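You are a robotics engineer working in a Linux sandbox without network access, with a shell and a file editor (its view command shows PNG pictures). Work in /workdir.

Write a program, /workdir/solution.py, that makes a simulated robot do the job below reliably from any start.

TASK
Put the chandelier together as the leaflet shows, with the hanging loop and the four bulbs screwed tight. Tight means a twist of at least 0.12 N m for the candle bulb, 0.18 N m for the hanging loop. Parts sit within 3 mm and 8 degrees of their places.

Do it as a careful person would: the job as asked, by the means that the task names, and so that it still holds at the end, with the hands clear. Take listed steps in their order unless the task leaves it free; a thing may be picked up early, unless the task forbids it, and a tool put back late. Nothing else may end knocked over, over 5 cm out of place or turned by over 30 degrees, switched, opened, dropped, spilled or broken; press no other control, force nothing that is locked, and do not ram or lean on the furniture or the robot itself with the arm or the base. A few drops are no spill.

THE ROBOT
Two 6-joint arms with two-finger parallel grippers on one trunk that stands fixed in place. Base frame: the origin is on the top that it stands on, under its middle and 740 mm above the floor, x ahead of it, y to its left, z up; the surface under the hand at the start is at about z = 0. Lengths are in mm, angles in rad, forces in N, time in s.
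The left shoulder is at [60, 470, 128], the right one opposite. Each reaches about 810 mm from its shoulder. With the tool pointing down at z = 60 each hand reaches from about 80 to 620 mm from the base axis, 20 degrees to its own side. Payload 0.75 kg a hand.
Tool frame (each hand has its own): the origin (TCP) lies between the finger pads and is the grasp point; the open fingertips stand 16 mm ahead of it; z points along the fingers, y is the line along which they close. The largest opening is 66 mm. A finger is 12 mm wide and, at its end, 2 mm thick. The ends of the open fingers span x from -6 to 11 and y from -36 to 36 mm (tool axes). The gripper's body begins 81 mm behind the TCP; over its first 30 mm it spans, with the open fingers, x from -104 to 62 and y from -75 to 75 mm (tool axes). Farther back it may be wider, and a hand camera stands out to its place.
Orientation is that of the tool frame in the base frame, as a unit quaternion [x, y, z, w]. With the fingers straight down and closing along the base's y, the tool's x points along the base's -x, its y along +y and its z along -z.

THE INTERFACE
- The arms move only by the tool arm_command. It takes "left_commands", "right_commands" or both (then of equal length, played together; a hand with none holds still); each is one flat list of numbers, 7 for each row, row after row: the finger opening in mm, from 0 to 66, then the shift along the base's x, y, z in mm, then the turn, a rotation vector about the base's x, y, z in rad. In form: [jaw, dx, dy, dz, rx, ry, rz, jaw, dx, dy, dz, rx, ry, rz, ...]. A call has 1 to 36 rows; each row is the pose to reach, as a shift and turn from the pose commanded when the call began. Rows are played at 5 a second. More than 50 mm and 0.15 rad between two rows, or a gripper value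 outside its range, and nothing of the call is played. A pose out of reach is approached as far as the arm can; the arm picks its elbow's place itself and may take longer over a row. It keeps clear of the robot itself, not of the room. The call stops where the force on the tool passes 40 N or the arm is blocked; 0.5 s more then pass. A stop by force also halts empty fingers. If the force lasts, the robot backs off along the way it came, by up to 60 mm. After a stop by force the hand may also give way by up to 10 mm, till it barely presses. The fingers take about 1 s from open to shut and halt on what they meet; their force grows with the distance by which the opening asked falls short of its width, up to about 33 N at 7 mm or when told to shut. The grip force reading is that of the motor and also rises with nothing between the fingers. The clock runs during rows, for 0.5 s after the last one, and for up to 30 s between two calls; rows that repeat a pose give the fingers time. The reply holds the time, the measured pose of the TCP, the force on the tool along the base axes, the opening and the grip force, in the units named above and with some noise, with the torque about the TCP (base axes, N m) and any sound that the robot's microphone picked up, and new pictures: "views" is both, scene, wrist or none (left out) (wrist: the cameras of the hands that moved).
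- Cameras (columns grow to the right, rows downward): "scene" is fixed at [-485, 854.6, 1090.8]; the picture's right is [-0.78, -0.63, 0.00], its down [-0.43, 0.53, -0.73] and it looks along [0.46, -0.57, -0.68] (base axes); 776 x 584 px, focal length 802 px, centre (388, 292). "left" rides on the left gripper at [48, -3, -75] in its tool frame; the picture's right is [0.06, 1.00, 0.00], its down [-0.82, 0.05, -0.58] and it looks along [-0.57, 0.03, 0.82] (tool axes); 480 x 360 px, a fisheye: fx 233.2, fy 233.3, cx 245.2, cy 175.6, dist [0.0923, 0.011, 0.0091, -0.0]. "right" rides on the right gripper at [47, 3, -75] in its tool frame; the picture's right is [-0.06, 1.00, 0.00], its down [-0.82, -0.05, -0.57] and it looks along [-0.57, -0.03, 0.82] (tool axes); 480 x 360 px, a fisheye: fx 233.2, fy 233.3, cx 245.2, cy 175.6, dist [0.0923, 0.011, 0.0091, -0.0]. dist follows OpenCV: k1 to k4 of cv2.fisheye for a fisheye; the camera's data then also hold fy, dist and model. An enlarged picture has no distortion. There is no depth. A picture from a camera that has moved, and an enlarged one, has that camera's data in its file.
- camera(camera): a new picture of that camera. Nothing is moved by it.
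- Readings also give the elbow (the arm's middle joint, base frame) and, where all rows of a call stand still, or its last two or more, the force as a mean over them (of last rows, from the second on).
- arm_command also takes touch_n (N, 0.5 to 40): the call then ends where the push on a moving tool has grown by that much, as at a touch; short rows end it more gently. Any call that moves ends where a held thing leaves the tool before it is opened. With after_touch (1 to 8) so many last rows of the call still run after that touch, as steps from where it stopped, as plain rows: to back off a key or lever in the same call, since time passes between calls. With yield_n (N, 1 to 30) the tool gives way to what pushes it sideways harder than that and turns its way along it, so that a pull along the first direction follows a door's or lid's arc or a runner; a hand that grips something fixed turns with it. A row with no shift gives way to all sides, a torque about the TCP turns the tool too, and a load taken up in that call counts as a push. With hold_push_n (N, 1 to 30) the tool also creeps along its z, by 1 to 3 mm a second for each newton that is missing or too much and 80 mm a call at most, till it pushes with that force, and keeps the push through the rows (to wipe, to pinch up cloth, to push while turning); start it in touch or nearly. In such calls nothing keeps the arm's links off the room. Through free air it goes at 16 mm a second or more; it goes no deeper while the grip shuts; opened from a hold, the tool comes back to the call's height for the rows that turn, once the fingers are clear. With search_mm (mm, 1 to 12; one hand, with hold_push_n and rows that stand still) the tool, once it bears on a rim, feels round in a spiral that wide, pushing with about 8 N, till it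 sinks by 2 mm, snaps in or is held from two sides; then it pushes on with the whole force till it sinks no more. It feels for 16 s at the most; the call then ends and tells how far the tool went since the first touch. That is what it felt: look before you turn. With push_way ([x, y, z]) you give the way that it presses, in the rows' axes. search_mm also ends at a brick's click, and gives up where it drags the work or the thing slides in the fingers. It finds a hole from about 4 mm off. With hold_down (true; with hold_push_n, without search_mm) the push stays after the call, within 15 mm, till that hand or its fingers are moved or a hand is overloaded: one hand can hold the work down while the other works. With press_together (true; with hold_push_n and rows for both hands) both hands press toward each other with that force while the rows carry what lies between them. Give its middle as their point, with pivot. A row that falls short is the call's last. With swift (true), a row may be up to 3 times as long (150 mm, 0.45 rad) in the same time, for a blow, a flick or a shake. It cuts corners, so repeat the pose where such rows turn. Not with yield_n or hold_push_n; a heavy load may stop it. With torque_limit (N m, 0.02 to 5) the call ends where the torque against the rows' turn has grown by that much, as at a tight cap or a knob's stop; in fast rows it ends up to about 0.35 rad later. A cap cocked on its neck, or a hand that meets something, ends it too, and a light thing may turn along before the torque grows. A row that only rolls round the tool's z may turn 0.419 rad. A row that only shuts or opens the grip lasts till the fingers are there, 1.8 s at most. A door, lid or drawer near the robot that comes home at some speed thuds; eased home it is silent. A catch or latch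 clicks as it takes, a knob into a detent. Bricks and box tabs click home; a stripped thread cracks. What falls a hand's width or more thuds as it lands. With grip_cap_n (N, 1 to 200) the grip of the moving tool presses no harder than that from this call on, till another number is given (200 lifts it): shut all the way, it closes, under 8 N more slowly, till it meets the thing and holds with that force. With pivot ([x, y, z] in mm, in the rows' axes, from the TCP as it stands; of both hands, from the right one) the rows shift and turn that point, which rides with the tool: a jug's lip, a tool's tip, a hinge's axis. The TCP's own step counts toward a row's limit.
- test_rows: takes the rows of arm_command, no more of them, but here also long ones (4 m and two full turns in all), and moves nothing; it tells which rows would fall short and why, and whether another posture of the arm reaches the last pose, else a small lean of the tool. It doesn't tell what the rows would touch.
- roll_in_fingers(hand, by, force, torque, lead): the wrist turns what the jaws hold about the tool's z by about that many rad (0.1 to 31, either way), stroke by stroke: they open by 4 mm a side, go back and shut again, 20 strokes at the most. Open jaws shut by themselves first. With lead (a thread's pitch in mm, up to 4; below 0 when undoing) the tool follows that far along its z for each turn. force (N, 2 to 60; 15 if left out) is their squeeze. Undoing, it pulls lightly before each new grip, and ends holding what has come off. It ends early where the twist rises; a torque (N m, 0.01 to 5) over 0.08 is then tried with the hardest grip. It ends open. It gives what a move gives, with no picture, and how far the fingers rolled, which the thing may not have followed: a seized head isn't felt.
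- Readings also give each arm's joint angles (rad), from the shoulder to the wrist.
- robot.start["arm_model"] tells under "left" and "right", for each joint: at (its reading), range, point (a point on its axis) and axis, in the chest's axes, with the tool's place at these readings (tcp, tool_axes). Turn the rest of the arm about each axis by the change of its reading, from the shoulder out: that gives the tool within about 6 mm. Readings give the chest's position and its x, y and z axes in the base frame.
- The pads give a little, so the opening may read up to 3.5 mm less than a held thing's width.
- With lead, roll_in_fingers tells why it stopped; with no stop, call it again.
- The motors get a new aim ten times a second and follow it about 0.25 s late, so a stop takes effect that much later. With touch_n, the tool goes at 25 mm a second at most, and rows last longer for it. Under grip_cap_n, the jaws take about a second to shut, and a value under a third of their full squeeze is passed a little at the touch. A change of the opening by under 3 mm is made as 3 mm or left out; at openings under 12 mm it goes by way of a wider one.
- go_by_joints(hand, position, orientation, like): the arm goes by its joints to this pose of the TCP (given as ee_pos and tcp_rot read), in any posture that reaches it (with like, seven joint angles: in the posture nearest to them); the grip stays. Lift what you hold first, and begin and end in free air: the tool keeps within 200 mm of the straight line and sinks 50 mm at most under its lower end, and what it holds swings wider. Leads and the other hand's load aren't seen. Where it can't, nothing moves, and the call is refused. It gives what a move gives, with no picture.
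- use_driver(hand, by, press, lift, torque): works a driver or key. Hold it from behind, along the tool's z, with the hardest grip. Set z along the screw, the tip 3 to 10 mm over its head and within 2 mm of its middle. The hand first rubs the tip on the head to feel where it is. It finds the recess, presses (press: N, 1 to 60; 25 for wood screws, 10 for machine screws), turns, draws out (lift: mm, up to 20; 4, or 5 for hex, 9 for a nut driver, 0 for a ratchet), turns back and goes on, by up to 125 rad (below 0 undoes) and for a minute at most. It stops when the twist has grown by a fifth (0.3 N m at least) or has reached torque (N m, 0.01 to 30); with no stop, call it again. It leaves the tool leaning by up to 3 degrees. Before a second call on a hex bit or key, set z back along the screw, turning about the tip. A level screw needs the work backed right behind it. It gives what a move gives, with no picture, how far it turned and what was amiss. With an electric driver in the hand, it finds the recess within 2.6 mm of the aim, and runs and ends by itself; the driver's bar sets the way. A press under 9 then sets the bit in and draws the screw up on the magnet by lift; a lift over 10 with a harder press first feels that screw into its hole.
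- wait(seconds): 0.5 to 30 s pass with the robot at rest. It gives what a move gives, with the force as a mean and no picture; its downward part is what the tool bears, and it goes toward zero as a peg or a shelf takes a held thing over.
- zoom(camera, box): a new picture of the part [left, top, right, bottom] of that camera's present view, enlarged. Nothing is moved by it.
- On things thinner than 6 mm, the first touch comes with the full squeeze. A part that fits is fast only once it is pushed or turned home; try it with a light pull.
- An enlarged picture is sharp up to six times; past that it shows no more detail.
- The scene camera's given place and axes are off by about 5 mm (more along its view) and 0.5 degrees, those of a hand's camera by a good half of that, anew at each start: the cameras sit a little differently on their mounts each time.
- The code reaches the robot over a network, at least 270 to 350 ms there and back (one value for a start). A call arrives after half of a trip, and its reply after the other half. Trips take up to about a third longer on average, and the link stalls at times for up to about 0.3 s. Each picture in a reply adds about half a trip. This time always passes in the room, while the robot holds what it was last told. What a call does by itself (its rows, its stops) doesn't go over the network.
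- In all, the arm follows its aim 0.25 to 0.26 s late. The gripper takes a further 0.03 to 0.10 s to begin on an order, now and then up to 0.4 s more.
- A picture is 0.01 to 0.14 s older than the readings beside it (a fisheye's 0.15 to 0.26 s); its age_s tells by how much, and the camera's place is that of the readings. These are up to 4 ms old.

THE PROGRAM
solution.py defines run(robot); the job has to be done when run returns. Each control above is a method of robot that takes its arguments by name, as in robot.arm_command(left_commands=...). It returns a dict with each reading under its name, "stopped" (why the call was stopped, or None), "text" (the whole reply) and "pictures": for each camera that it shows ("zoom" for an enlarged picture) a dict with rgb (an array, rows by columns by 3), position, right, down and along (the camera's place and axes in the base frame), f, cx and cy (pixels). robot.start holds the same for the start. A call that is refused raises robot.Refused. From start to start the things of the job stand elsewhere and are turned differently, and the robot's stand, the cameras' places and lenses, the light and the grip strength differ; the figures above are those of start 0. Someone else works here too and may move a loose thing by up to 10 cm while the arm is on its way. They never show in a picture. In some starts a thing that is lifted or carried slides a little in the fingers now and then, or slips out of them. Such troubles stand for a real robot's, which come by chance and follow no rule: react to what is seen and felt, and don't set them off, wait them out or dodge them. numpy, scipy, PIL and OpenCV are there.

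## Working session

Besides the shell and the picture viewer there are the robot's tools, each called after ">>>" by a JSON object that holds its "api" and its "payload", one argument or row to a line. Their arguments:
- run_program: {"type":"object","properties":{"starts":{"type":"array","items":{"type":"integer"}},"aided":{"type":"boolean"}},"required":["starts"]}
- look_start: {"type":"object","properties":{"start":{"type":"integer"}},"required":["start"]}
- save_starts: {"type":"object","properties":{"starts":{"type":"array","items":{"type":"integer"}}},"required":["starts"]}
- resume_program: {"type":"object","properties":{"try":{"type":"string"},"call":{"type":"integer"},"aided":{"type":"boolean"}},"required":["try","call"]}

Start 0 reads:
clock: 0.0
left_ee_pos: [284.0, 54.8, 277.1]
left_tcp_rot: [0.004, 1.0, 0.011, -0.006]
left_contact_force: [1.4, -0.4, 1.1]
left_moment: [0.01, 0.01, 0.01]
left_gripper_width: 66.1
left_grasp_force: 0.1
left_joint angles: [1.075, 0.52, 0.0, 0.648, 0.002, 1.998, 1.068]
left_elbow: [154.9, 292.7, 359.1]
right_ee_pos: [314.4, -161.7, 241.3]
right_tcp_rot: [-0.002, 1.0, -0.008, -0.005]
right_contact_force: [0.1, 0.2, 0.2]
right_moment: [0.01, 0.02, 0.03]
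right_gripper_width: 66.1
right_grasp_force: 0.1
right_joint angles: [0.881, 0.154, 0.0, 1.332, 0.0, 1.676, 0.876]
right_elbow: [126.0, -388.9, 415.1]
chest position: [0.0, -0.2, 128.2]
chest axes: [[1.0, -0.0004, 0.0], [0.0004, 1.0, 0.0], [0.0, 0.0, 1.0]]
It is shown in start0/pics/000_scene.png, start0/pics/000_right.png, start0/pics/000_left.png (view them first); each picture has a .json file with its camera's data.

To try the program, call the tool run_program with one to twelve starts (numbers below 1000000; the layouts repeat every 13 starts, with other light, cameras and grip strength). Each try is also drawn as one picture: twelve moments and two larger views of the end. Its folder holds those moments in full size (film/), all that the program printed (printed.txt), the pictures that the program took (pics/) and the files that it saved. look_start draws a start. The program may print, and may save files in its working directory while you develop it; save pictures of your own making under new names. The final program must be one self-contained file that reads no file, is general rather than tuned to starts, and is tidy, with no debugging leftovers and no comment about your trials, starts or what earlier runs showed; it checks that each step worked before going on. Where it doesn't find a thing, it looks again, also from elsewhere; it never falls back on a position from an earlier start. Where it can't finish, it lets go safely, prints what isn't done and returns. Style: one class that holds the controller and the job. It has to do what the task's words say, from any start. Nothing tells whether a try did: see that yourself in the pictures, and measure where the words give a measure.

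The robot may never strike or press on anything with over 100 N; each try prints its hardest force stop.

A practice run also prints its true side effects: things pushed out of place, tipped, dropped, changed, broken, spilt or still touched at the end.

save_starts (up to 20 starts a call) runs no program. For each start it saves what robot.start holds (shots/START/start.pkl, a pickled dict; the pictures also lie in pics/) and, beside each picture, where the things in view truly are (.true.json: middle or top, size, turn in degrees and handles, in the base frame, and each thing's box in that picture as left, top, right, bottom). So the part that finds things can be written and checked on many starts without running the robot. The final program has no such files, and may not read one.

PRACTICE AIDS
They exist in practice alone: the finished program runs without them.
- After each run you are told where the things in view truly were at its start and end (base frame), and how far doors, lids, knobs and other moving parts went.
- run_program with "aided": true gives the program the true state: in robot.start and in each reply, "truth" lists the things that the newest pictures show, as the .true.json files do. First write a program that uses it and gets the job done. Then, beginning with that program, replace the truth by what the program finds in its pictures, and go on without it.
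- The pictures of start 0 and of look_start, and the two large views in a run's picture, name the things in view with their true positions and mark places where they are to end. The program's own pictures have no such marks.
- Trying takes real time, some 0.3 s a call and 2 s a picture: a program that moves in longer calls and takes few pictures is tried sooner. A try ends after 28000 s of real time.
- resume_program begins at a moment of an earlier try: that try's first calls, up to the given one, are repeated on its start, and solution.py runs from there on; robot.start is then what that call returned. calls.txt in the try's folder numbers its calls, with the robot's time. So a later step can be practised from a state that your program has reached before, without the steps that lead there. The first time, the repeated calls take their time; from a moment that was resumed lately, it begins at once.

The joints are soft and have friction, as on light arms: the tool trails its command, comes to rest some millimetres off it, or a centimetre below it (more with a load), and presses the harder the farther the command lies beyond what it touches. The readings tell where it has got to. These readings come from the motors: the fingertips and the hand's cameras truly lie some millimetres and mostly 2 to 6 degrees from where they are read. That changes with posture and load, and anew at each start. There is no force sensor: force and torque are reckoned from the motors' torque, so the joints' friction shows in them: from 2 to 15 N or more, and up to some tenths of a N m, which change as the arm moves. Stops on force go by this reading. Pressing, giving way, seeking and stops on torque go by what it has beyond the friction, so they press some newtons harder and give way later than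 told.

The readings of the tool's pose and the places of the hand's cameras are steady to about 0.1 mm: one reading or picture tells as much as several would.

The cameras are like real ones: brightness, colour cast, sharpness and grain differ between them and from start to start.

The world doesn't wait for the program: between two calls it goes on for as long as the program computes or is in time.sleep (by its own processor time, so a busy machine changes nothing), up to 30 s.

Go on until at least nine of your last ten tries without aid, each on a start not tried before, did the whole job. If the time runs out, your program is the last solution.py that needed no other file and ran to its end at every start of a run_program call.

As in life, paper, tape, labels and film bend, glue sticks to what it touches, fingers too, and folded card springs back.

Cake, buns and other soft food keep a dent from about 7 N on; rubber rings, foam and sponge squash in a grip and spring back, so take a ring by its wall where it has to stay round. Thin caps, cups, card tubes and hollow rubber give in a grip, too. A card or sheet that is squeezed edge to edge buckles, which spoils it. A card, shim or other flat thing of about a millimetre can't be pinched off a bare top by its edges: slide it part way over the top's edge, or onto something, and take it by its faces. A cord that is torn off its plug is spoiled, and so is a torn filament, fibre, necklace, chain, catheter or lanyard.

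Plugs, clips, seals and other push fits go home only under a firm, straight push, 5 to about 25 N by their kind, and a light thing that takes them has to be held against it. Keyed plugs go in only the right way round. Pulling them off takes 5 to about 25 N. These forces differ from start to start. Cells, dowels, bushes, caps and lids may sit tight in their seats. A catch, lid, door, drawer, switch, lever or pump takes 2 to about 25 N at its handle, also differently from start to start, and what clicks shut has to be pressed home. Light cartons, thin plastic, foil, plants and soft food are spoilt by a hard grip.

```bash
cd /workdir; ls -laR . | head -50; cat start0/pics/*.json; nproc; free -g; python3 -c "import numpy, scipy, cv2, PIL; print(numpy.__version__, scipy.__version__, cv2.__version__, PIL.__version__)"; python3 --version
```

```text
.:
total 16
drwxr-xr-x  4 agent agent 4096 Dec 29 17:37 .
drwxr-xr-x 22 root  root  4096 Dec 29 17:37 ..
drwxr-xr-x  2 agent agent 4096 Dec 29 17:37 pics
drwxr-xr-x  3 agent agent 4096 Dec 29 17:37 start0

./pics:
total 8
drwxr-xr-x 2 agent agent 4096 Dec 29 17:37 .
drwxr-xr-x 4 agent agent 4096 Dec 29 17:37 ..

./start0:
total 12
drwxr-xr-x 3 agent agent 4096 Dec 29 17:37 .
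drwxr-xr-x 4 agent agent 4096 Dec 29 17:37 ..
drwxr-xr-x 2 agent agent 4096 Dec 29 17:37 pics

./start0/pics:
total 1164
drwxr-xr-x 2 agent agent   4096 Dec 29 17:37 .
drwxr-xr-x 3 agent agent   4096 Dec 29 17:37 ..
-rw-r--r-- 1 agent agent    264 Jan  1  1970 000_left.json
-rw-r--r-- 1 agent agent 259147 Jan  1  1970 000_left.png
-rw-r--r-- 1 agent agent    266 Jan  1  1970 000_right.json
-rw-r--r-- 1 agent agent 231701 Jan  1  1970 000_right.png
-rw-r--r-- 1 agent agent    197 Jan  1  1970 000_scene.json
-rw-r--r-- 1 agent agent 673154 Jan  1  1970 000_scene.png
{"position": [237.6, 49.7, 352.7], "right": [-0.0513, 0.9984, 0.0204], "down": [0.8235, 0.0308, 0.5665], "along": [0.565, 0.0459, -0.8238], "f": 233.2, "cx": 245.2, "cy": 175.6, "fy": 233.3, "dist": [0.0923, 0.011, 0.0091, -0.0], "model": "fisheye", "age_s": 0.24}{"position": [267.4, -158.0, 316.5], "right": [0.056, 0.9983, -0.0164], "down": [0.8232, -0.0368, 0.5666], "along": [0.565, -0.0452, -0.8239], "f": 233.2, "cx": 245.2, "cy": 175.6, "fy": 233.3, "dist": [0.0923, 0.011, 0.0091, -0.0], "model": "fisheye", "age_s": 0.2}{"position": [-485.0, 854.6, 1090.8], "right": [-0.7771, -0.6293, 0.0], "down": [-0.4298, 0.5308, -0.7304], "along": [0.4597, -0.5676, -0.683], "f": 802.3, "cx": 388.0, "cy": 292.0, "age_s": 0.021}2
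               total        used        free      shared  buff/cache   available
Mem:               3           0           3           0           0           3
Swap:              0           0           0
2.3.5 1.16.1 4.12.0 12.3.0
Python 3.13.15
```

View /workdir/start0/pics/000_scene.png

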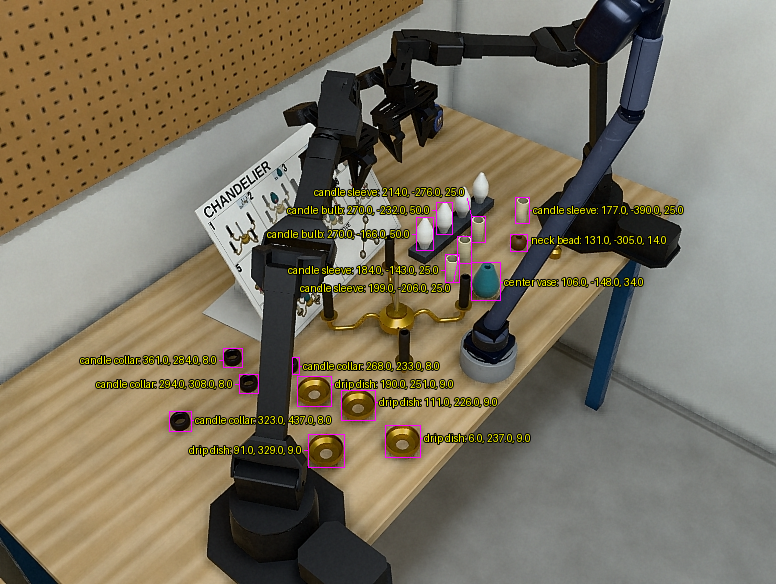

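View /workdir/start0/pics/000_right.png

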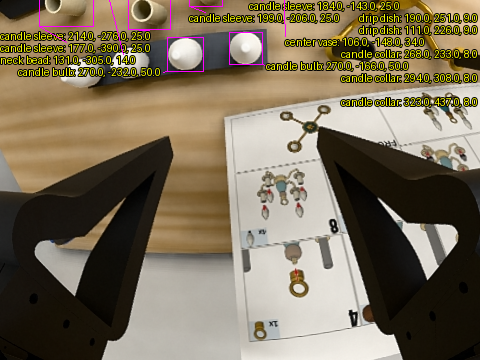

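View /workdir/start0/pics/000_left.png

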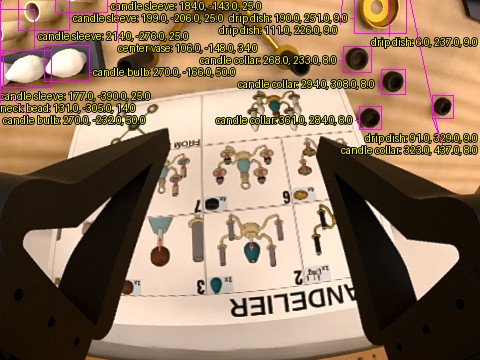

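>>> {"api": "save_starts", "payload": {
  "starts": [0,1,2,3,4,5,6,7,8,9,10,11,12]
}}

```text
shots/0: start.pkl, pics/000_scene.true.json, pics/000_right.true.json, pics/000_left.true.json
shots/1: start.pkl, pics/000_scene.true.json, pics/000_right.true.json, pics/000_left.true.json
shots/2: start.pkl, pics/000_scene.true.json, pics/000_right.true.json, pics/000_left.true.json
shots/3: start.pkl, pics/000_scene.true.json, pics/000_right.true.json, pics/000_left.true.json
shots/4: start.pkl, pics/000_scene.true.json, pics/000_right.true.json, pics/000_left.true.json
shots/5: start.pkl, pics/000_scene.true.json, pics/000_right.true.json, pics/000_left.true.json
shots/6: start.pkl, pics/000_scene.true.json, pics/000_right.true.json, pics/000_left.true.json
shots/7: start.pkl, pics/000_scene.true.json, pics/000_right.true.json, pics/000_left.true.json
shots/8: start.pkl, pics/000_scene.true.json, pics/000_right.true.json, pics/000_left.true.json
shots/9: start.pkl, pics/000_scene.true.json, pics/000_right.true.json, pics/000_left.true.json
shots/10: start.pkl, pics/000_scene.true.json, pics/000_right.true.json, pics/000_left.true.json
shots/11: start.pkl, pics/000_scene.true.json, pics/000_right.true.json, pics/000_left.true.json
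shots/12: start.pkl, pics/000_scene.true.json, pics/000_right.true.json, pics/000_left.true.json
```

```bash
cd /workdir; ls -R shots/0; cat shots/0/pics/000_scene.true.json; echo; cat shots/0/pics/000_right.true.json; python3 -c "
import pickle
s=pickle.load(open('shots/0/start.pkl','rb'))
for k,v in s.items():
    if k=='pictures':
        for c,p in v.items(): print(c,{a:(b if a!='rgb' else b.shape) for a,b in p.items()})
    else: print(k,repr(v))
"
```

```text
shots/0:
pics
start.pkl

shots/0/pics:
000_left.json
000_left.png
000_left.true.json
000_right.json
000_right.png
000_right.true.json
000_scene.json
000_scene.png
000_scene.true.json
{"time_s": 0.0, "things": [{"name": "drip dish", "centre": [6.0, 237.0, 9.0], "size": [58.0, 55.0, 17.0], "yaw": -91.0, "tilt": 0, "foot_top_z": [0.0, 17.0], "box": [385, 425, 420, 457]}, {"name": "candle collar", "centre": [268.0, 233.0, 8.0], "size": [33.0, 31.0, 16.0], "yaw": -97.0, "tilt": 0, "foot_top_z": [0.0, 16.0], "box": [292, 357, 299, 374]}, {"name": "candle sleeve", "centre": [184.0, -143.0, 25.0], "size": [26.0, 25.0, 50.0], "yaw": -89.0, "tilt": 0, "foot_top_z": [0.0, 50.0], "box": [445, 254, 459, 282]}, {"name": "drip dish", "centre": [91.0, 329.0, 9.0], "size": [58.0, 55.0, 17.0], "yaw": -71.0, "tilt": 0, "foot_top_z": [0.0, 17.0], "box": [308, 434, 344, 467]}, {"name": "candle collar", "centre": [361.0, 284.0, 8.0], "size": [33.0, 31.0, 16.0], "yaw": -70.0, "tilt": 0, "foot_top_z": [0.0, 16.0], "box": [223, 348, 242, 367]}, {"name": "candle sleeve", "centre": [199.0, -206.0, 25.0], "size": [26.0, 25.0, 50.0], "yaw": -102.0, "tilt": 0, "foot_top_z": [0.0, 50.0], "box": [457, 236, 471, 263]}, {"name": "drip dish", "centre": [190.0, 251.0, 9.0], "size": [58.0, 55.0, 17.0], "yaw": -89.0, "tilt": 0, "foot_top_z": [0.0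, 17.0], "box": [297, 376, 331, 406]}, {"name": "candle collar", "centre": [294.0, 308.0, 8.0], "size": [33.0, 31.0, 16.0], "yaw": -88.0, "tilt": 0, "foot_top_z": [0.0, 16.0], "box": [239, 374, 258, 393]}, {"name": "candle sleeve", "centre": [214.0, -276.0, 25.0], "size": [26.0, 25.0, 50.0], "yaw": -71.0, "tilt": 0, "foot_top_z": [0.0, 50.0], "box": [471, 216, 485, 242]}, {"name": "drip dish", "centre": [111.0, 226.0, 9.0], "size": [58.0, 55.0, 17.0], "yaw": -100.0, "tilt": 0, "foot_top_z": [0.0, 17.0], "box": [341, 390, 375, 420]}, {"name": "candle collar", "centre": [323.0, 437.0, 8.0], "size": [33.0, 31.0, 16.0], "yaw": -75.0, "tilt": 0, "foot_top_z": [0.0, 16.0], "box": [169, 411, 191, 431]}, {"name": "candle sleeve", "centre": [177.0, -390.0, 25.0], "size": [26.0, 25.0, 50.0], "yaw": -122.0, "tilt": 0, "foot_top_z": [0.0, 50.0], "box": [515, 197, 529, 223]}, {"name": "center vase", "centre": [106.0, -148.0, 34.0], "size": [56.0, 53.0, 68.0], "yaw": -65.0, "tilt": 0, "foot_top_z": [0.0, 68.0], "box": [471, 262, 500, 300]}, {"name": "neck bead", "centre": [131.0, -305.0, 14.0], "size": [35.0, 33.0, 28.0], "yaw": -86.0, "tilt": 0, "foot_top_z": [0.0, 28.0], "box": [510, 234, 527, 251]}, {"name": "candle bulb", "centre": [270.0, -166.0, 50.0], "size": [35.0, 35.0, 88.0], "yaw": -90.0, "tilt": 0, "foot_top_z": [6.0, 94.0], "box": [416, 217, 433, 250]}, {"name": "candle bulb", "centre": [270.0, -232.0, 50.0], "size": [35.0, 35.0, 88.0], "yaw": -90.0, "tilt": 0, "foot_top_z": [6.0, 94.0], "box": [436, 202, 452, 234]}]}
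{"time_s": 0.0, "things": [{"name": "drip dish", "centre": [6.0, 237.0, 9.0], "size": [58.0, 55.0, 17.0], "yaw": -91.0, "tilt": 0, "foot_top_z": [0.0, 17.0]}, {"name": "candle collar", "centre": [268.0, 233.0, 8.0], "size": [33.0, 31.0, 16.0], "yaw": -97.0, "tilt": 0, "foot_top_z": [0.0, 16.0], "box": [485, 47, 506, 62]}, {"name": "candle sleeve", "centre": [184.0, -143.0, 25.0], "size": [26.0, 25.0, 50.0], "yaw": -89.0, "tilt": 0, "foot_top_z": [0.0, 50.0], "box": [249, -47, 276, -11]}, {"name": "drip dish", "centre": [91.0, 329.0, 9.0], "size": [58.0, 55.0, 17.0], "yaw": -71.0, "tilt": 0, "foot_top_z": [0.0, 17.0]}, {"name": "candle collar", "centre": [361.0, 284.0, 8.0], "size": [33.0, 31.0, 16.0], "yaw": -70.0, "tilt": 0, "foot_top_z": [0.0, 16.0]}, {"name": "candle sleeve", "centre": [199.0, -206.0, 25.0], "size": [26.0, 25.0, 50.0], "yaw": -102.0, "tilt": 0, "foot_top_z": [0.0, 50.0], "box": [189, -29, 222, 6]}, {"name": "drip dish", "centre": [190.0, 251.0, 9.0], "size": [58.0, 55.0, 17.0], "yaw": -89.0, "tilt": 0, "foot_top_z": [0.0, 17.0], "box": [487, -21, 535, 42]}, {"name": "candle collar", "centre": [294.0, 308.0, 8.0], "size": [33.0, 31.0, 16.0], "yaw": -88.0, "tilt": 0, "foot_top_z": [0.0, 16.0], "box": [506, 67, 530, 95]}, {"name": "candle sleeve", "centre": [214.0, -276.0, 25.0], "size": [26.0, 25.0, 50.0], "yaw": -71.0, "tilt": 0, "foot_top_z": [0.0, 50.0], "box": [128, -6, 170, 29]}, {"name": "drip dish", "centre": [111.0, 226.0, 9.0], "size": [58.0, 55.0, 17.0], "yaw": -100.0, "tilt": 0, "foot_top_z": [0.0, 17.0], "box": [482, -69, 517, -19]}, {"name": "candle collar", "centre": [323.0, 437.0, 8.0], "size": [33.0, 31.0, 16.0], "yaw": -75.0, "tilt": 0, "foot_top_z": [0.0, 16.0], "box": [542, 96, 547, 109]}, {"name": "candle sleeve", "centre": [177.0, -390.0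, 25.0], "size": [26.0, 25.0, 50.0], "yaw": -122.0, "tilt": 0, "foot_top_z": [0.0, 50.0], "box": [39, -20, 93, 26]}, {"name": "center vase", "centre": [106.0, -148.0, 34.0], "size": [56.0, 53.0, 68.0], "yaw": -65.0, "tilt": 0, "foot_top_z": [0.0, 68.0], "box": [225, -130, 281, -66]}, {"name": "neck bead", "centre": [131.0, -305.0, 14.0], "size": [35.0, 33.0, 28.0], "yaw": -86.0, "tilt": 0, "foot_top_z": [0.0, 28.0], "box": [102, -69, 144, -28]}, {"name": "candle bulb", "centre": [270.0, -166.0, 50.0], "size": [35.0, 35.0, 88.0], "yaw": -90.0, "tilt": 0, "foot_top_z": [6.0, 94.0], "box": [229, 32, 262, 64]}, {"name": "candle bulb", "centre": [270.0, -232.0, 50.0], "size": [35.0, 35.0, 88.0], "yaw": -90.0, "tilt": 0, "foot_top_z": [6.0, 94.0], "box": [167, 37, 203, 71]}]}stopped None
text 'clock: 0.0\nleft_ee_pos: [284.0, 54.8, 277.1]\nleft_tcp_rot: [0.004, 1.0, 0.011, -0.006]\nleft_contact_force: [1.4, -0.4, 1.1]\nleft_moment: [0.01, 0.01, 0.01]\nleft_gripper_width: 66.1\nleft_grasp_force: 0.1\nleft_joint angles: [1.075, 0.52, 0.0, 0.648, 0.002, 1.998, 1.068]\nleft_elbow: [154.9, 292.7, 359.1]\nright_ee_pos: [314.4, -161.7, 241.3]\nright_tcp_rot: [-0.002, 1.0, -0.008, -0.005]\nright_contact_force: [0.1, 0.2, 0.2]\nright_moment: [0.01, 0.02, 0.03]\nright_gripper_width: 66.1\nright_grasp_force: 0.1\nright_joint angles: [0.881, 0.154, 0.0, 1.332, 0.0, 1.676, 0.876]\nright_elbow: [126.0, -388.9, 415.1]\nchest position: [0.0, -0.2, 128.2]\nchest axes: [[1.0, -0.0004, 0.0], [0.0004, 1.0, 0.0], [0.0, 0.0, 1.0]]'
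clock 0.0
left_ee_pos [284.0, 54.8, 277.1]
left_tcp_rot [0.004, 1.0, 0.011, -0.006]
left_contact_force [1.4, -0.4, 1.1]
left_moment [0.01, 0.01, 0.01]
left_gripper_width 66.1
left_grasp_force 0.1
left_joint angles [1.075, 0.52, 0.0, 0.648, 0.002, 1.998, 1.068]
left_elbow [154.9, 292.7, 359.1]
right_ee_pos [314.4, -161.7, 241.3]
right_tcp_rot [-0.002, 1.0, -0.008, -0.005]
right_contact_force [0.1, 0.2, 0.2]
right_moment [0.01, 0.02, 0.03]
right_gripper_width 66.1
right_grasp_force 0.1
right_joint angles [0.881, 0.154, 0.0, 1.332, 0.0, 1.676, 0.876]
right_elbow [126.0, -388.9, 415.1]
chest position [0.0, -0.2, 128.2]
chest axes [[1.0, -0.0004, 0.0], [0.0004, 1.0, 0.0], [0.0, 0.0, 1.0]]
scene {'position': array([-485. ,  854.6, 1090.8]), 'right': array([-0.7771, -0.6293,  0.    ]), 'down': array([-0.4298,  0.5308, -0.7304]), 'along': array([ 0.4597, -0.5676, -0.683 ]), 'f': 802.3, 'cx': 388.0, 'cy': 292.0, 'age_s': 0.021, 'rgb': (584, 776, 3)}
right {'position': array([ 267.4, -158. ,  316.5]), 'right': array([ 0.056 ,  0.9983, -0.0164]), 'down': array([ 0.8232, -0.0368,  0.5666]), 'along': array([ 0.565 , -0.0452, -0.8239]), 'f': 233.2, 'cx': 245.2, 'cy': 175.6, 'fy': 233.3, 'dist': array([ 0.0923,  0.011 ,  0.0091, -0.    ]), 'model': 'fisheye', 'age_s': 0.2, 'rgb': (360, 480, 3)}
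left {'position': array([237.6,  49.7, 352.7]), 'right': array([-0.0513,  0.9984,  0.0204]), 'down': array([0.8235, 0.0308, 0.5665]), 'along': array([ 0.565 ,  0.0459, -0.8238]), 'f': 233.2, 'cx': 245.2, 'cy': 175.6, 'fy': 233.3, 'dist': array([ 0.0923,  0.011 ,  0.0091, -0.    ]), 'model': 'fisheye', 'age_s': 0.24, 'rgb': (360, 480, 3)}
arm_model {'left': {'at': [1.07582, 0.51993, 0.0, 0.64664, 0.00105, 1.99875, 1.06797], 'range': [[-3.05433, 3.05433], [-1.81514, 1.22173], [0.0, 0.0], [0.03491, 3.10669], [-3.05433, 3.05433], [-1.8326, 2.19911], [-3.05433, 3.05433]], 'point': [[60.0, 470.0, -48.0], [60.0, 470.0, 0.0], [60.0, 470.0, 0.0], [155.3, 293.4, 230.8], [242.7, 131.5, 309.5], [286.3, 50.6, 348.8], [285.1, 52.8, 244.1]], 'axis': [[0.0, 0.0, -1.0], [0.88, 0.4749, 0.0], [0.0, 0.0, 0.0], [0.88, 0.4749, 0.0], [-0.4367, 0.8091, -0.3933], [0.8802, 0.4746, -0.001], [0.0121, -0.0204, 0.9997]], 'slides': [False, False, False, False, False, False, False], 'tcp': [284.0, 54.7, 149.1], 'tool_axes': [[-0.9999, 0.0074, 0.0115], [0.0077, 0.9998, 0.0203], [-0.0113, 0.0204, -0.9997]]}, 'right': {'at': [0.88157, 0.15359, 0.0, 1.33169, -0.00052, 1.67587, 0.87616], 'range': [[-3.05433, 3.05433], [-1.81514, 1.22173], [0.0, 0.0], [0.03491, 3.10669], [-3.05433, 3.05433], [-1.8326, 2.19911], [-3.05433, 3.05433]], 'point': [[60.0, -470.0, -48.0], [60.0, -470.0, 0.0], [60.0, -470.0, 0.0], [126.6, -389.2, 287.4], [253.3, -235.4, 304.5], [316.7, -158.5, 313.0], [315.5, -160.1, 208.3]], 'axis': [[0.0, 0.0, 1.0], [-0.7717, 0.636, 0.0], [0.0, 0.0, 0.0], [-0.7717, 0.636, 0.0], [0.6337, 0.7689, 0.0855], [-0.7717, 0.636, -0.0006], [-0.0119, -0.0153, -0.9998]], 'slides': [False, False, False, False, False, False, False], 'tcp': [314.4, -161.6, 113.3], 'tool_axes': [[-0.9999, -0.0045, 0.0112], [-0.0046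, 0.9999, -0.0153], [-0.0111, -0.0153, -0.9998]]}}
```

```bash
cd /workdir; mkdir -p tmp; python3 -c "
from PIL import Image
ims=[Image.open(f'shots/{i}/pics/000_scene.png') for i in range(13)]
for k in range(0,13,4):
    W=Image.new('RGB',(776*2,584*2))
    for j,im in enumerate(ims[k:k+4]): W.paste(im,((j%2)*776,(j//2)*584))
    W.save(f'tmp/sc{k}.png')
"
```

```text
(no output)
```

View /workdir/tmp/sc0.png

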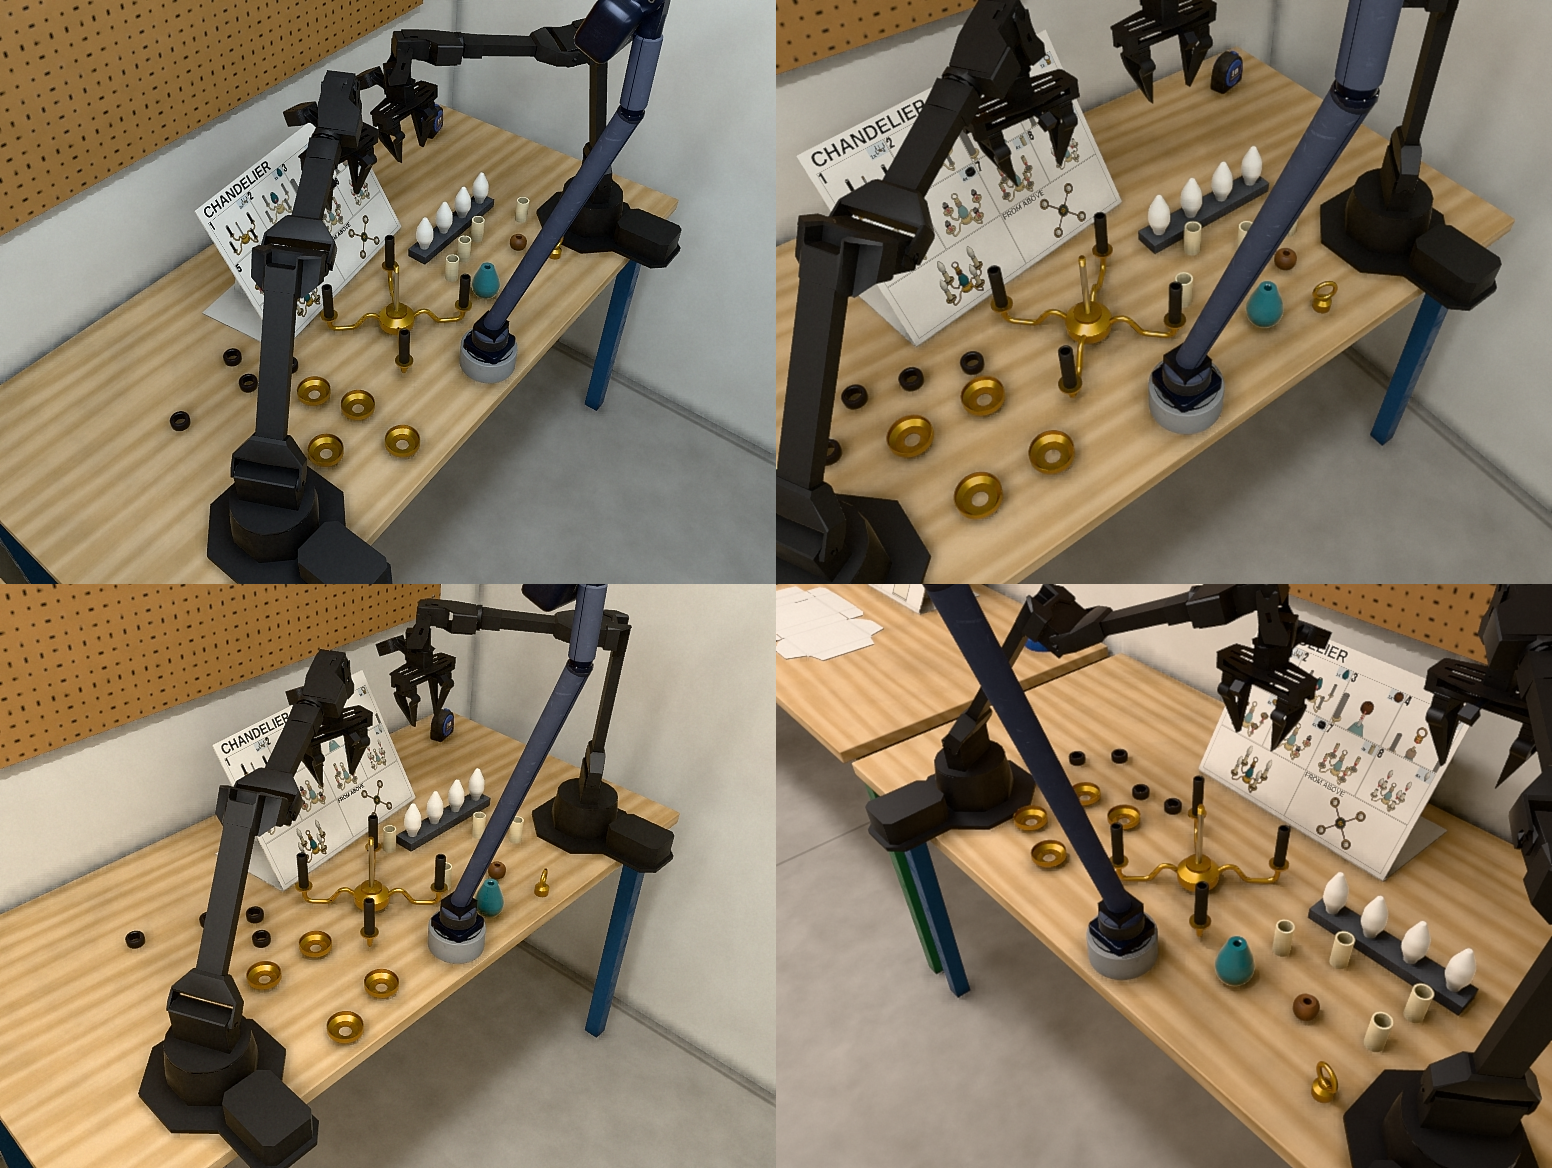

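View /workdir/tmp/sc4.png

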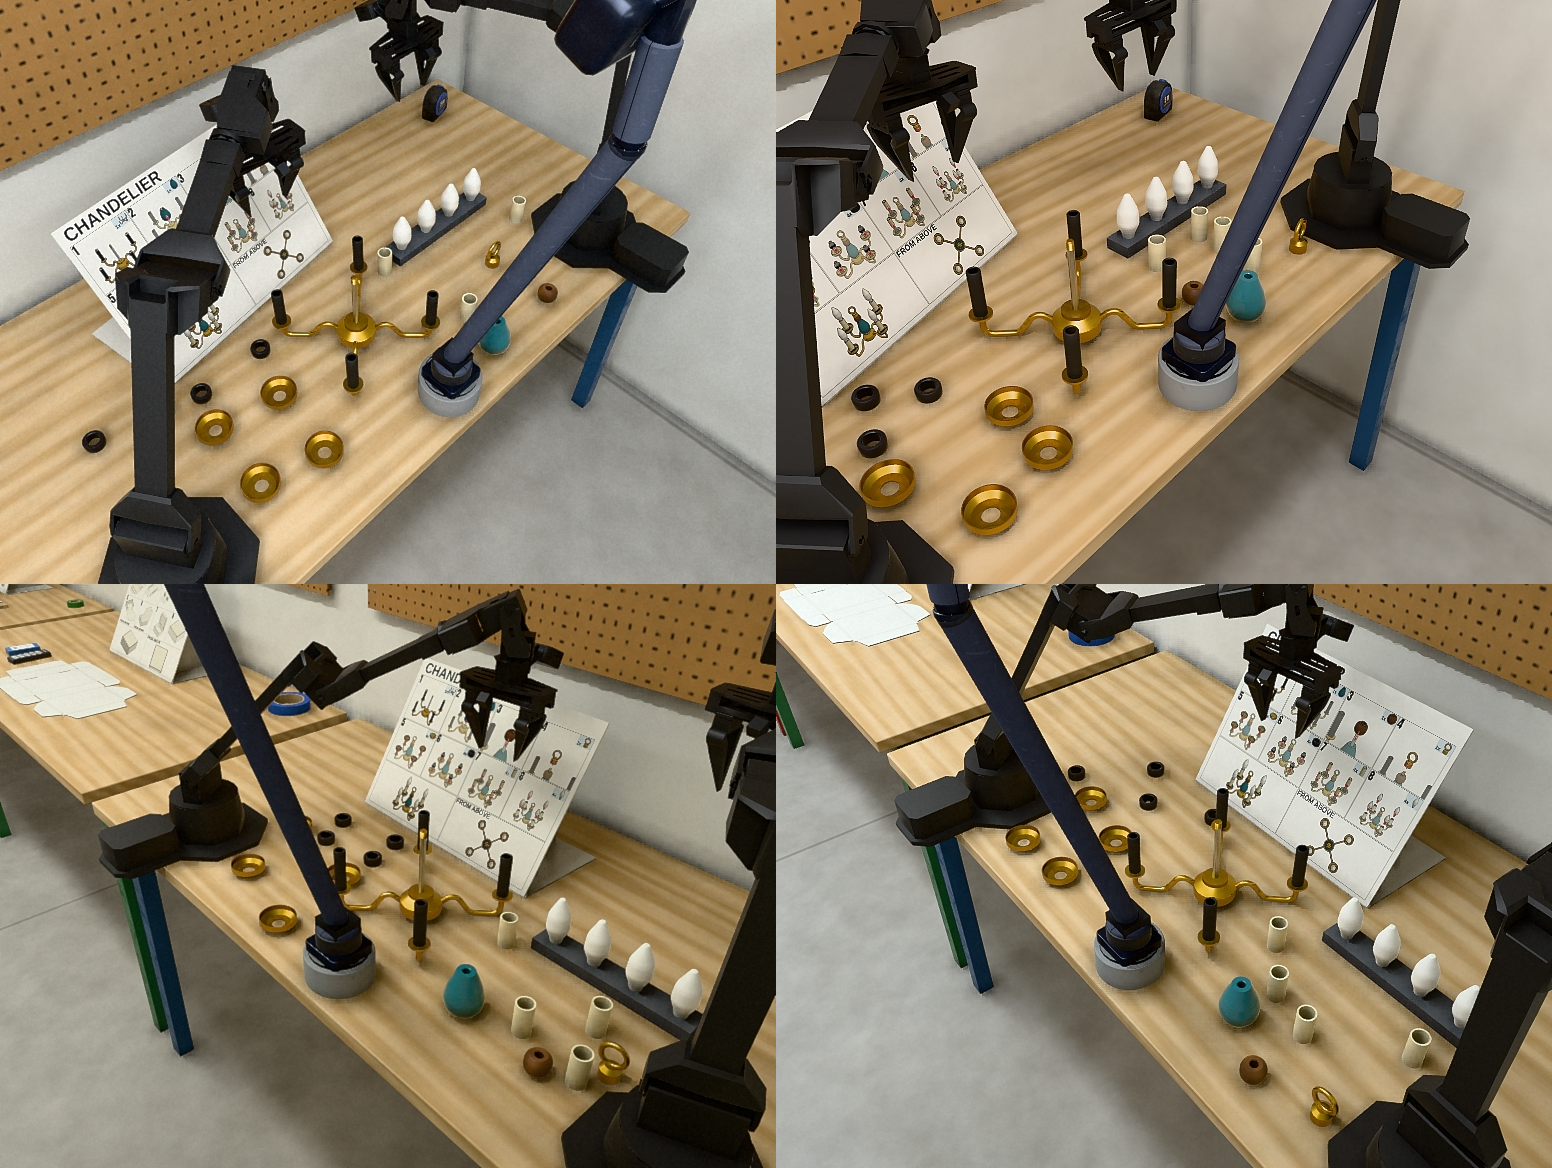

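View /workdir/tmp/sc8.png

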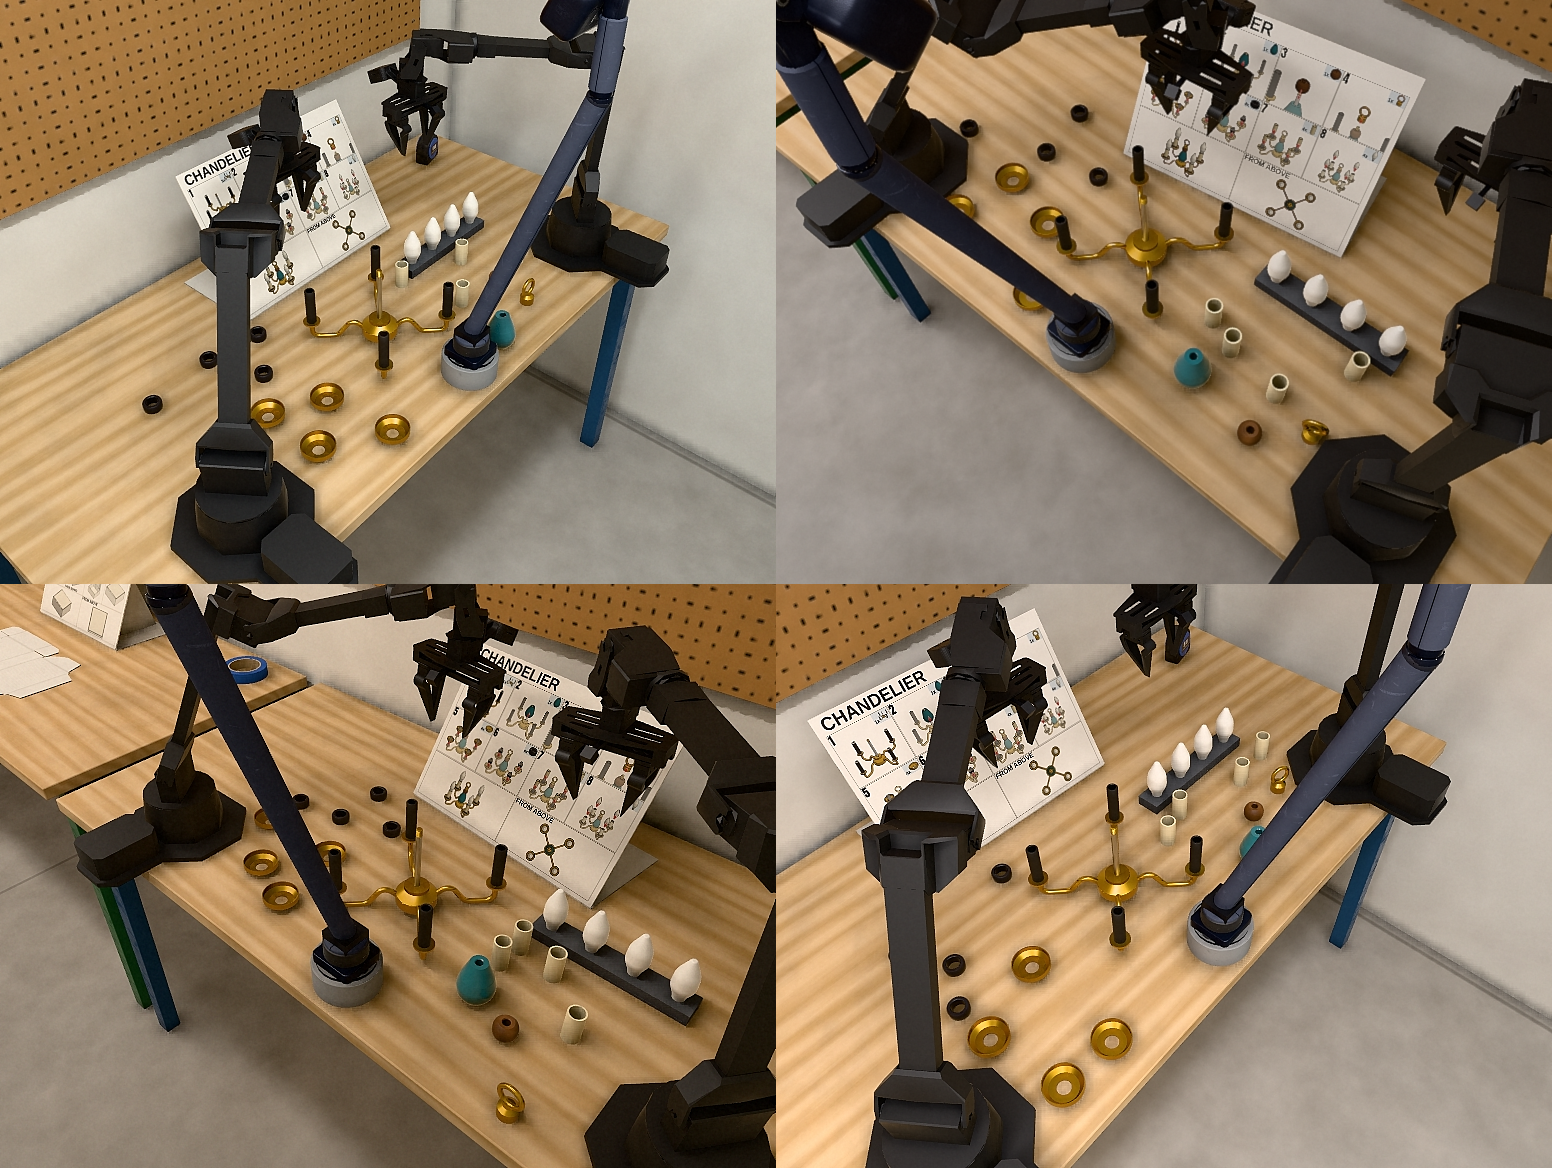

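```bash
cd /workdir; python3 -c "
import json,pickle,numpy as np
for i in range(13):
    T={}
    for c in ['scene','left','right']:
        for t in json.load(open(f'shots/{i}/pics/000_{c}.true.json'))['things']:
            T[(t['name'],tuple(t['centre']))]=t
    s=pickle.load(open(f'shots/{i}/start.pkl','rb'))
    print(i,'L',s['left_ee_pos'],'R',s['right_ee_pos'],'cam',s['pictures']['scene']['position'],s['pictures']['scene']['f'], 'chest', s['chest position'], s['arm_model']['left']['point'][1])
    names=sorted(set(k[0] for k in T))
    for n in names:
        print('   ',n,[ (int(k[1][0]),int(k[1][1])) for k in T if k[0]==n], [ (T[k]['size'],T[k]['foot_top_z'],T[k]['yaw'], {a:b for a,b in T[k].items() if a not in ('name','centre','size','yaw','tilt','foot_top_z','box')}) for k in T if k[0]==n][0] if i<2 or n not in ('drip dish','candle collar','candle sleeve','candle bulb','center vase','neck bead') else '')
"
```

```text
0 L [284.0, 54.8, 277.1] R [314.4, -161.7, 241.3] cam [-485.   854.6 1090.8] 802.3 chest [0.0, -0.2, 128.2] [60.0, 470.0, 0.0]
    candle bulb [(270, -166), (270, -232)] ([35.0, 35.0, 88.0], [6.0, 94.0], -90.0, {})
    candle collar [(268, 233), (361, 284), (294, 308), (323, 437)] ([33.0, 31.0, 16.0], [0.0, 16.0], -97.0, {})
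    candle sleeve [(184, -143), (199, -206), (214, -276), (177, -390)] ([26.0, 25.0, 50.0], [0.0, 50.0], -89.0, {})
    center vase [(106, -148)] ([56.0, 53.0, 68.0], [0.0, 68.0], -65.0, {})
    drip dish [(6, 237), (91, 329), (190, 251), (111, 226)] ([58.0, 55.0, 17.0], [0.0, 17.0], -91.0, {})
    neck bead [(131, -305)] ([35.0, 33.0, 28.0], [0.0, 28.0], -86.0, {})
1 L [287.0, 20.1, 238.8] R [294.7, -195.6, 267.7] cam [-433.4  385.2  867.5] 761.2 chest [0.1, -0.1, 128.1] [60.0, 470.0, 0.0]
    candle bulb [(270, -166), (270, -232)] ([35.0, 35.0, 88.0], [6.0, 94.0], -90.0, {})
    candle collar [(231, 196), (258, 275), (279, 348), (220, 409)] ([33.0, 31.0, 16.0], [0.0, 16.0], -91.0, {})
    candle sleeve [(144, -113), (220, -194), (168, -262), (156, -346)] ([26.0, 25.0, 50.0], [0.0, 50.0], -72.0, {})
    center vase [(44, -185)] ([56.0, 53.0, 68.0], [0.0, 68.0], -112.0, {})
    drip dish [(42, 186), (47, 288), (171, 212), (174, 316)] ([58.0, 55.0, 17.0], [0.0, 17.0], -96.0, {})
    neck bead [(103, -287)] ([35.0, 33.0, 28.0], [0.0, 28.0], -111.0, {})
2 L [287.0, 20.1, 239.1] R [332.2, -253.5, 242.1] cam [-658.   820.5  980. ] 802.3 chest [0.1, -0.1, 128.0] [60.0, 470.0, 0.0]
    candle bulb [(270, -166), (270, -232)] 
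    candle collar [(303, 212), (350, 282), (243, 243), (396, 404)] 
    candle sleeve [(286, -116), (124, -105), (128, -327), (192, -284)] 
    center vase [(18, -109)] 
    drip dish [(14, 169), (-14, 275), (163, 186), (164, 297)] 
    neck bead [(76, -204)] 
3 L [287.5, 23.2, 238.8] R [315.8, -275.3, 311.9] cam [-409.6 -510.9  762.4] 695.5 chest [0.1, 0.0, 128.0] [60.0, 470.0, 0.0]
    candle bulb [(270, -166), (270, -232)] 
    candle collar [(288, 191), (275, 262), (325, 377), (260, 428)] 
    candle sleeve [(169, -153), (210, -225), (131, -336), (207, -348)] 
    center vase [(84, -137)] 
    drip dish [(48, 238), (82, 334), (201, 225), (195, 325)] 
    neck bead [(104, -246)] 
4 L [345.2, 73.4, 239.6] R [402.8, -314.4, 241.2] cam [-364.2  501.6  944.9] 685.0 chest [0.0, 0.1, 128.1] [60.0, 470.0, 0.0]
    candle bulb [(270, -166), (270, -232), (270, -298)] 
    candle collar [(274, 168), (270, 289), (285, 349), (312, 454)] 
    candle sleeve [(79, -137), (260, -111), (178, -400)] 
    center vase [(8, -121)] 
    drip dish [(56, 216), (81, 316), (183, 201), (203, 311)] 
    neck bead [(8, -273)] 
5 L [340.2, 95.9, 239.9] R [328.9, -257.8, 242.0] cam [-436.2  579.   722.1] 793.2 chest [-0.0, -0.0, 128.2] [60.0, 470.0, 0.0]
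    candle bulb [(270, -166), (270, -232)] 
    candle collar [(241, 234), (288, 291), (218, 328), (263, 411)] 
    candle sleeve [(200, -154), (201, -256), (90, -242), (157, -256)] 
    center vase [(34, -149)] 
    drip dish [(58, 203), (42, 301), (141, 189), (154, 350)] 
    neck bead [(107, -126)] 
6 L [350.7, 43.5, 237.3] R [348.2, -335.4, 307.1] cam [-442.7 -598.1  674.7] 697.1 chest [0.0, 0.1, 127.9] [60.0, 470.0, 0.0]
    candle bulb [(270, -166), (270, -232)] 
    candle collar [(222, 189), (290, 205), (204, 298), (268, 330)] 
    candle sleeve [(228, -110), (108, -238), (180, -301), (94, -333)] 
    center vase [(81, -160)] 
    drip dish [(-1, 152), (45, 309), (151, 181), (189, 369)] 
    neck bead [(73, -290)] 
7 L [345.4, 72.5, 239.5] R [395.3, -471.7, 234.3] cam [-398.7 -604.1  848.6] 764.2 chest [0.1, -0.1, 128.0] [60.0, 470.0, 0.0]
    candle bulb [(270, -166), (270, -232)] 
    candle collar [(306, 172), (243, 278), (314, 349), (190, 432)] 
    candle sleeve [(124, -172), (187, -106), (105, -242), (189, -355)] 
    center vase [(60, -166)] 
    drip dish [(19, 218), (14, 326), (137, 228), (166, 347)] 
    neck bead [(11, -246)] 
8 L [341.6, 89.2, 239.4] R [335.6, -249.0, 241.6] cam [-576.8  872.5 1004.8] 802.3 chest [0.1, -0.0, 128.1] [60.0, 470.0, 0.0]
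    candle bulb [(270, -166), (270, -232)] 
    candle collar [(351, 186), (265, 249), (366, 289), (351, 422)] 
    candle sleeve [(254, -114), (125, -143), (209, -254), (122, -332)] 
    center vase [(2, -98)] 
    drip dish [(6, 201), (72, 305), (138, 218), (187, 310)] 
    neck bead [(109, -242)] 
9 L [287.1, 27.4, 239.6] R [374.5, -364.3, 242.0] cam [-278.2 -394.5  976.4] 713.6 chest [0.1, -0.2, 127.9] [60.0, 470.0, 0.0]
    candle bulb [(270, -166), (270, -232)] 
    candle collar [(250, 192), (232, 300), (337, 317), (184, 447)] 
    candle sleeve [(133, -180), (155, -129), (116, -274), (217, -344)] 
    center vase [(64, -161)] 
    drip dish [(10, 116), (45, 327), (123, 192), (152, 304)] 
    neck bead [(42, -281)] 
10 L [338.4, 99.9, 239.7] R [307.7, -172.7, 240.9] cam [-428.  -464.4  744.6] 672.4 chest [0.2, -0.1, 128.3] [60.0, 470.0, 0.0]
    candle bulb [(270, -166), (270, -232)] 
    candle collar [(298, 184), (365, 278), (263, 278), (246, 369)] 
    candle sleeve [(215, -147), (169, -142), (203, -211), (130, -284)] 
    center vase [(100, -149)] 
    drip dish [(45, 194), (77, 281), (171, 214), (171, 368)] 
    neck bead [(73, -218)] 
11 L [346.4, 68.4, 239.2] R [291.8, -200.0, 277.5] cam [-311.8  504.1  881.6] 678.1 chest [0.2, 0.1, 127.9] [60.0, 470.0, 0.0]
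    candle bulb [(270, -166), (270, -232)] 
    candle collar [(350, 135), (207, 340), (269, 299), (345, 341)] 
    candle sleeve [(217, -167), (192, -105), (185, -307), (199, -392)] 
    center vase [(54, -170)] 
    drip dish [(8, 234), (11, 323), (181, 224), (138, 342)] 
    neck bead [(114, -249)] 
12 L [345.2, 71.4, 238.9] R [301.0, -186.3, 300.4] cam [-300.5 -653.5  685.7] 782.2 chest [-0.1, -0.1, 128.1] [60.0, 470.0, 0.0]
    candle bulb [(270, -166), (270, -232)] 
    candle collar [(305, 234), (294, 297), (261, 363), (313, 366)] 
    candle sleeve [(159, -122), (221, -256), (163, -214), (197, -364)] 
    center vase [(92, -128)] 
    drip dish [(70, 188), (66, 321), (188, 215), (160, 337)] 
    neck bead [(131, -266)] 
```

```bash
cd /workdir; cat > solution.py <<'EOF'
import numpy as np
from PIL import Image
def run(robot):
    print(robot.start['text'])
    r=robot.arm_command(left_commands=sum([[66,-0*k,30*k,5*k,0,0,0] for k in range(1,9)],[]), right_commands=sum([[66,0,-20*k,5*k,0,0,0] for k in range(1,9)],[]), views='both')
    print(r['text'])
    for k in r: print(k, r[k] if k not in('pictures','text') else '')
    s=r['pictures']['scene']
    def proj(p):
        d=np.array(p)-s['position']
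        return np.array([s['cx']+s['f']*d@s['right']/(d@s['along']), s['cy']+s['f']*d@s['down']/(d@s['along'])])
    for p,h in [((420,20,130),120),((420,120,180),55),((420,0,180),55),((420,-80,180),55),((380,80,70),55),((380,-50,70),55),((170,30,60),100),((170,30,120),40),((250,-250,40),80),((100,-300,20),80),((150,250,10),60),((300,250,10),60)]:
        u,v=proj(p)
        z=robot.zoom(camera='scene',box=[int(u-h*1.33),int(v-h),int(u+h*1.33),int(v+h)])
        print(z['text'])
        print({a:(b if a!='rgb' else b.shape) for a,b in z['pictures']['zoom'].items()})
EOF
```

```text
(no output)
```

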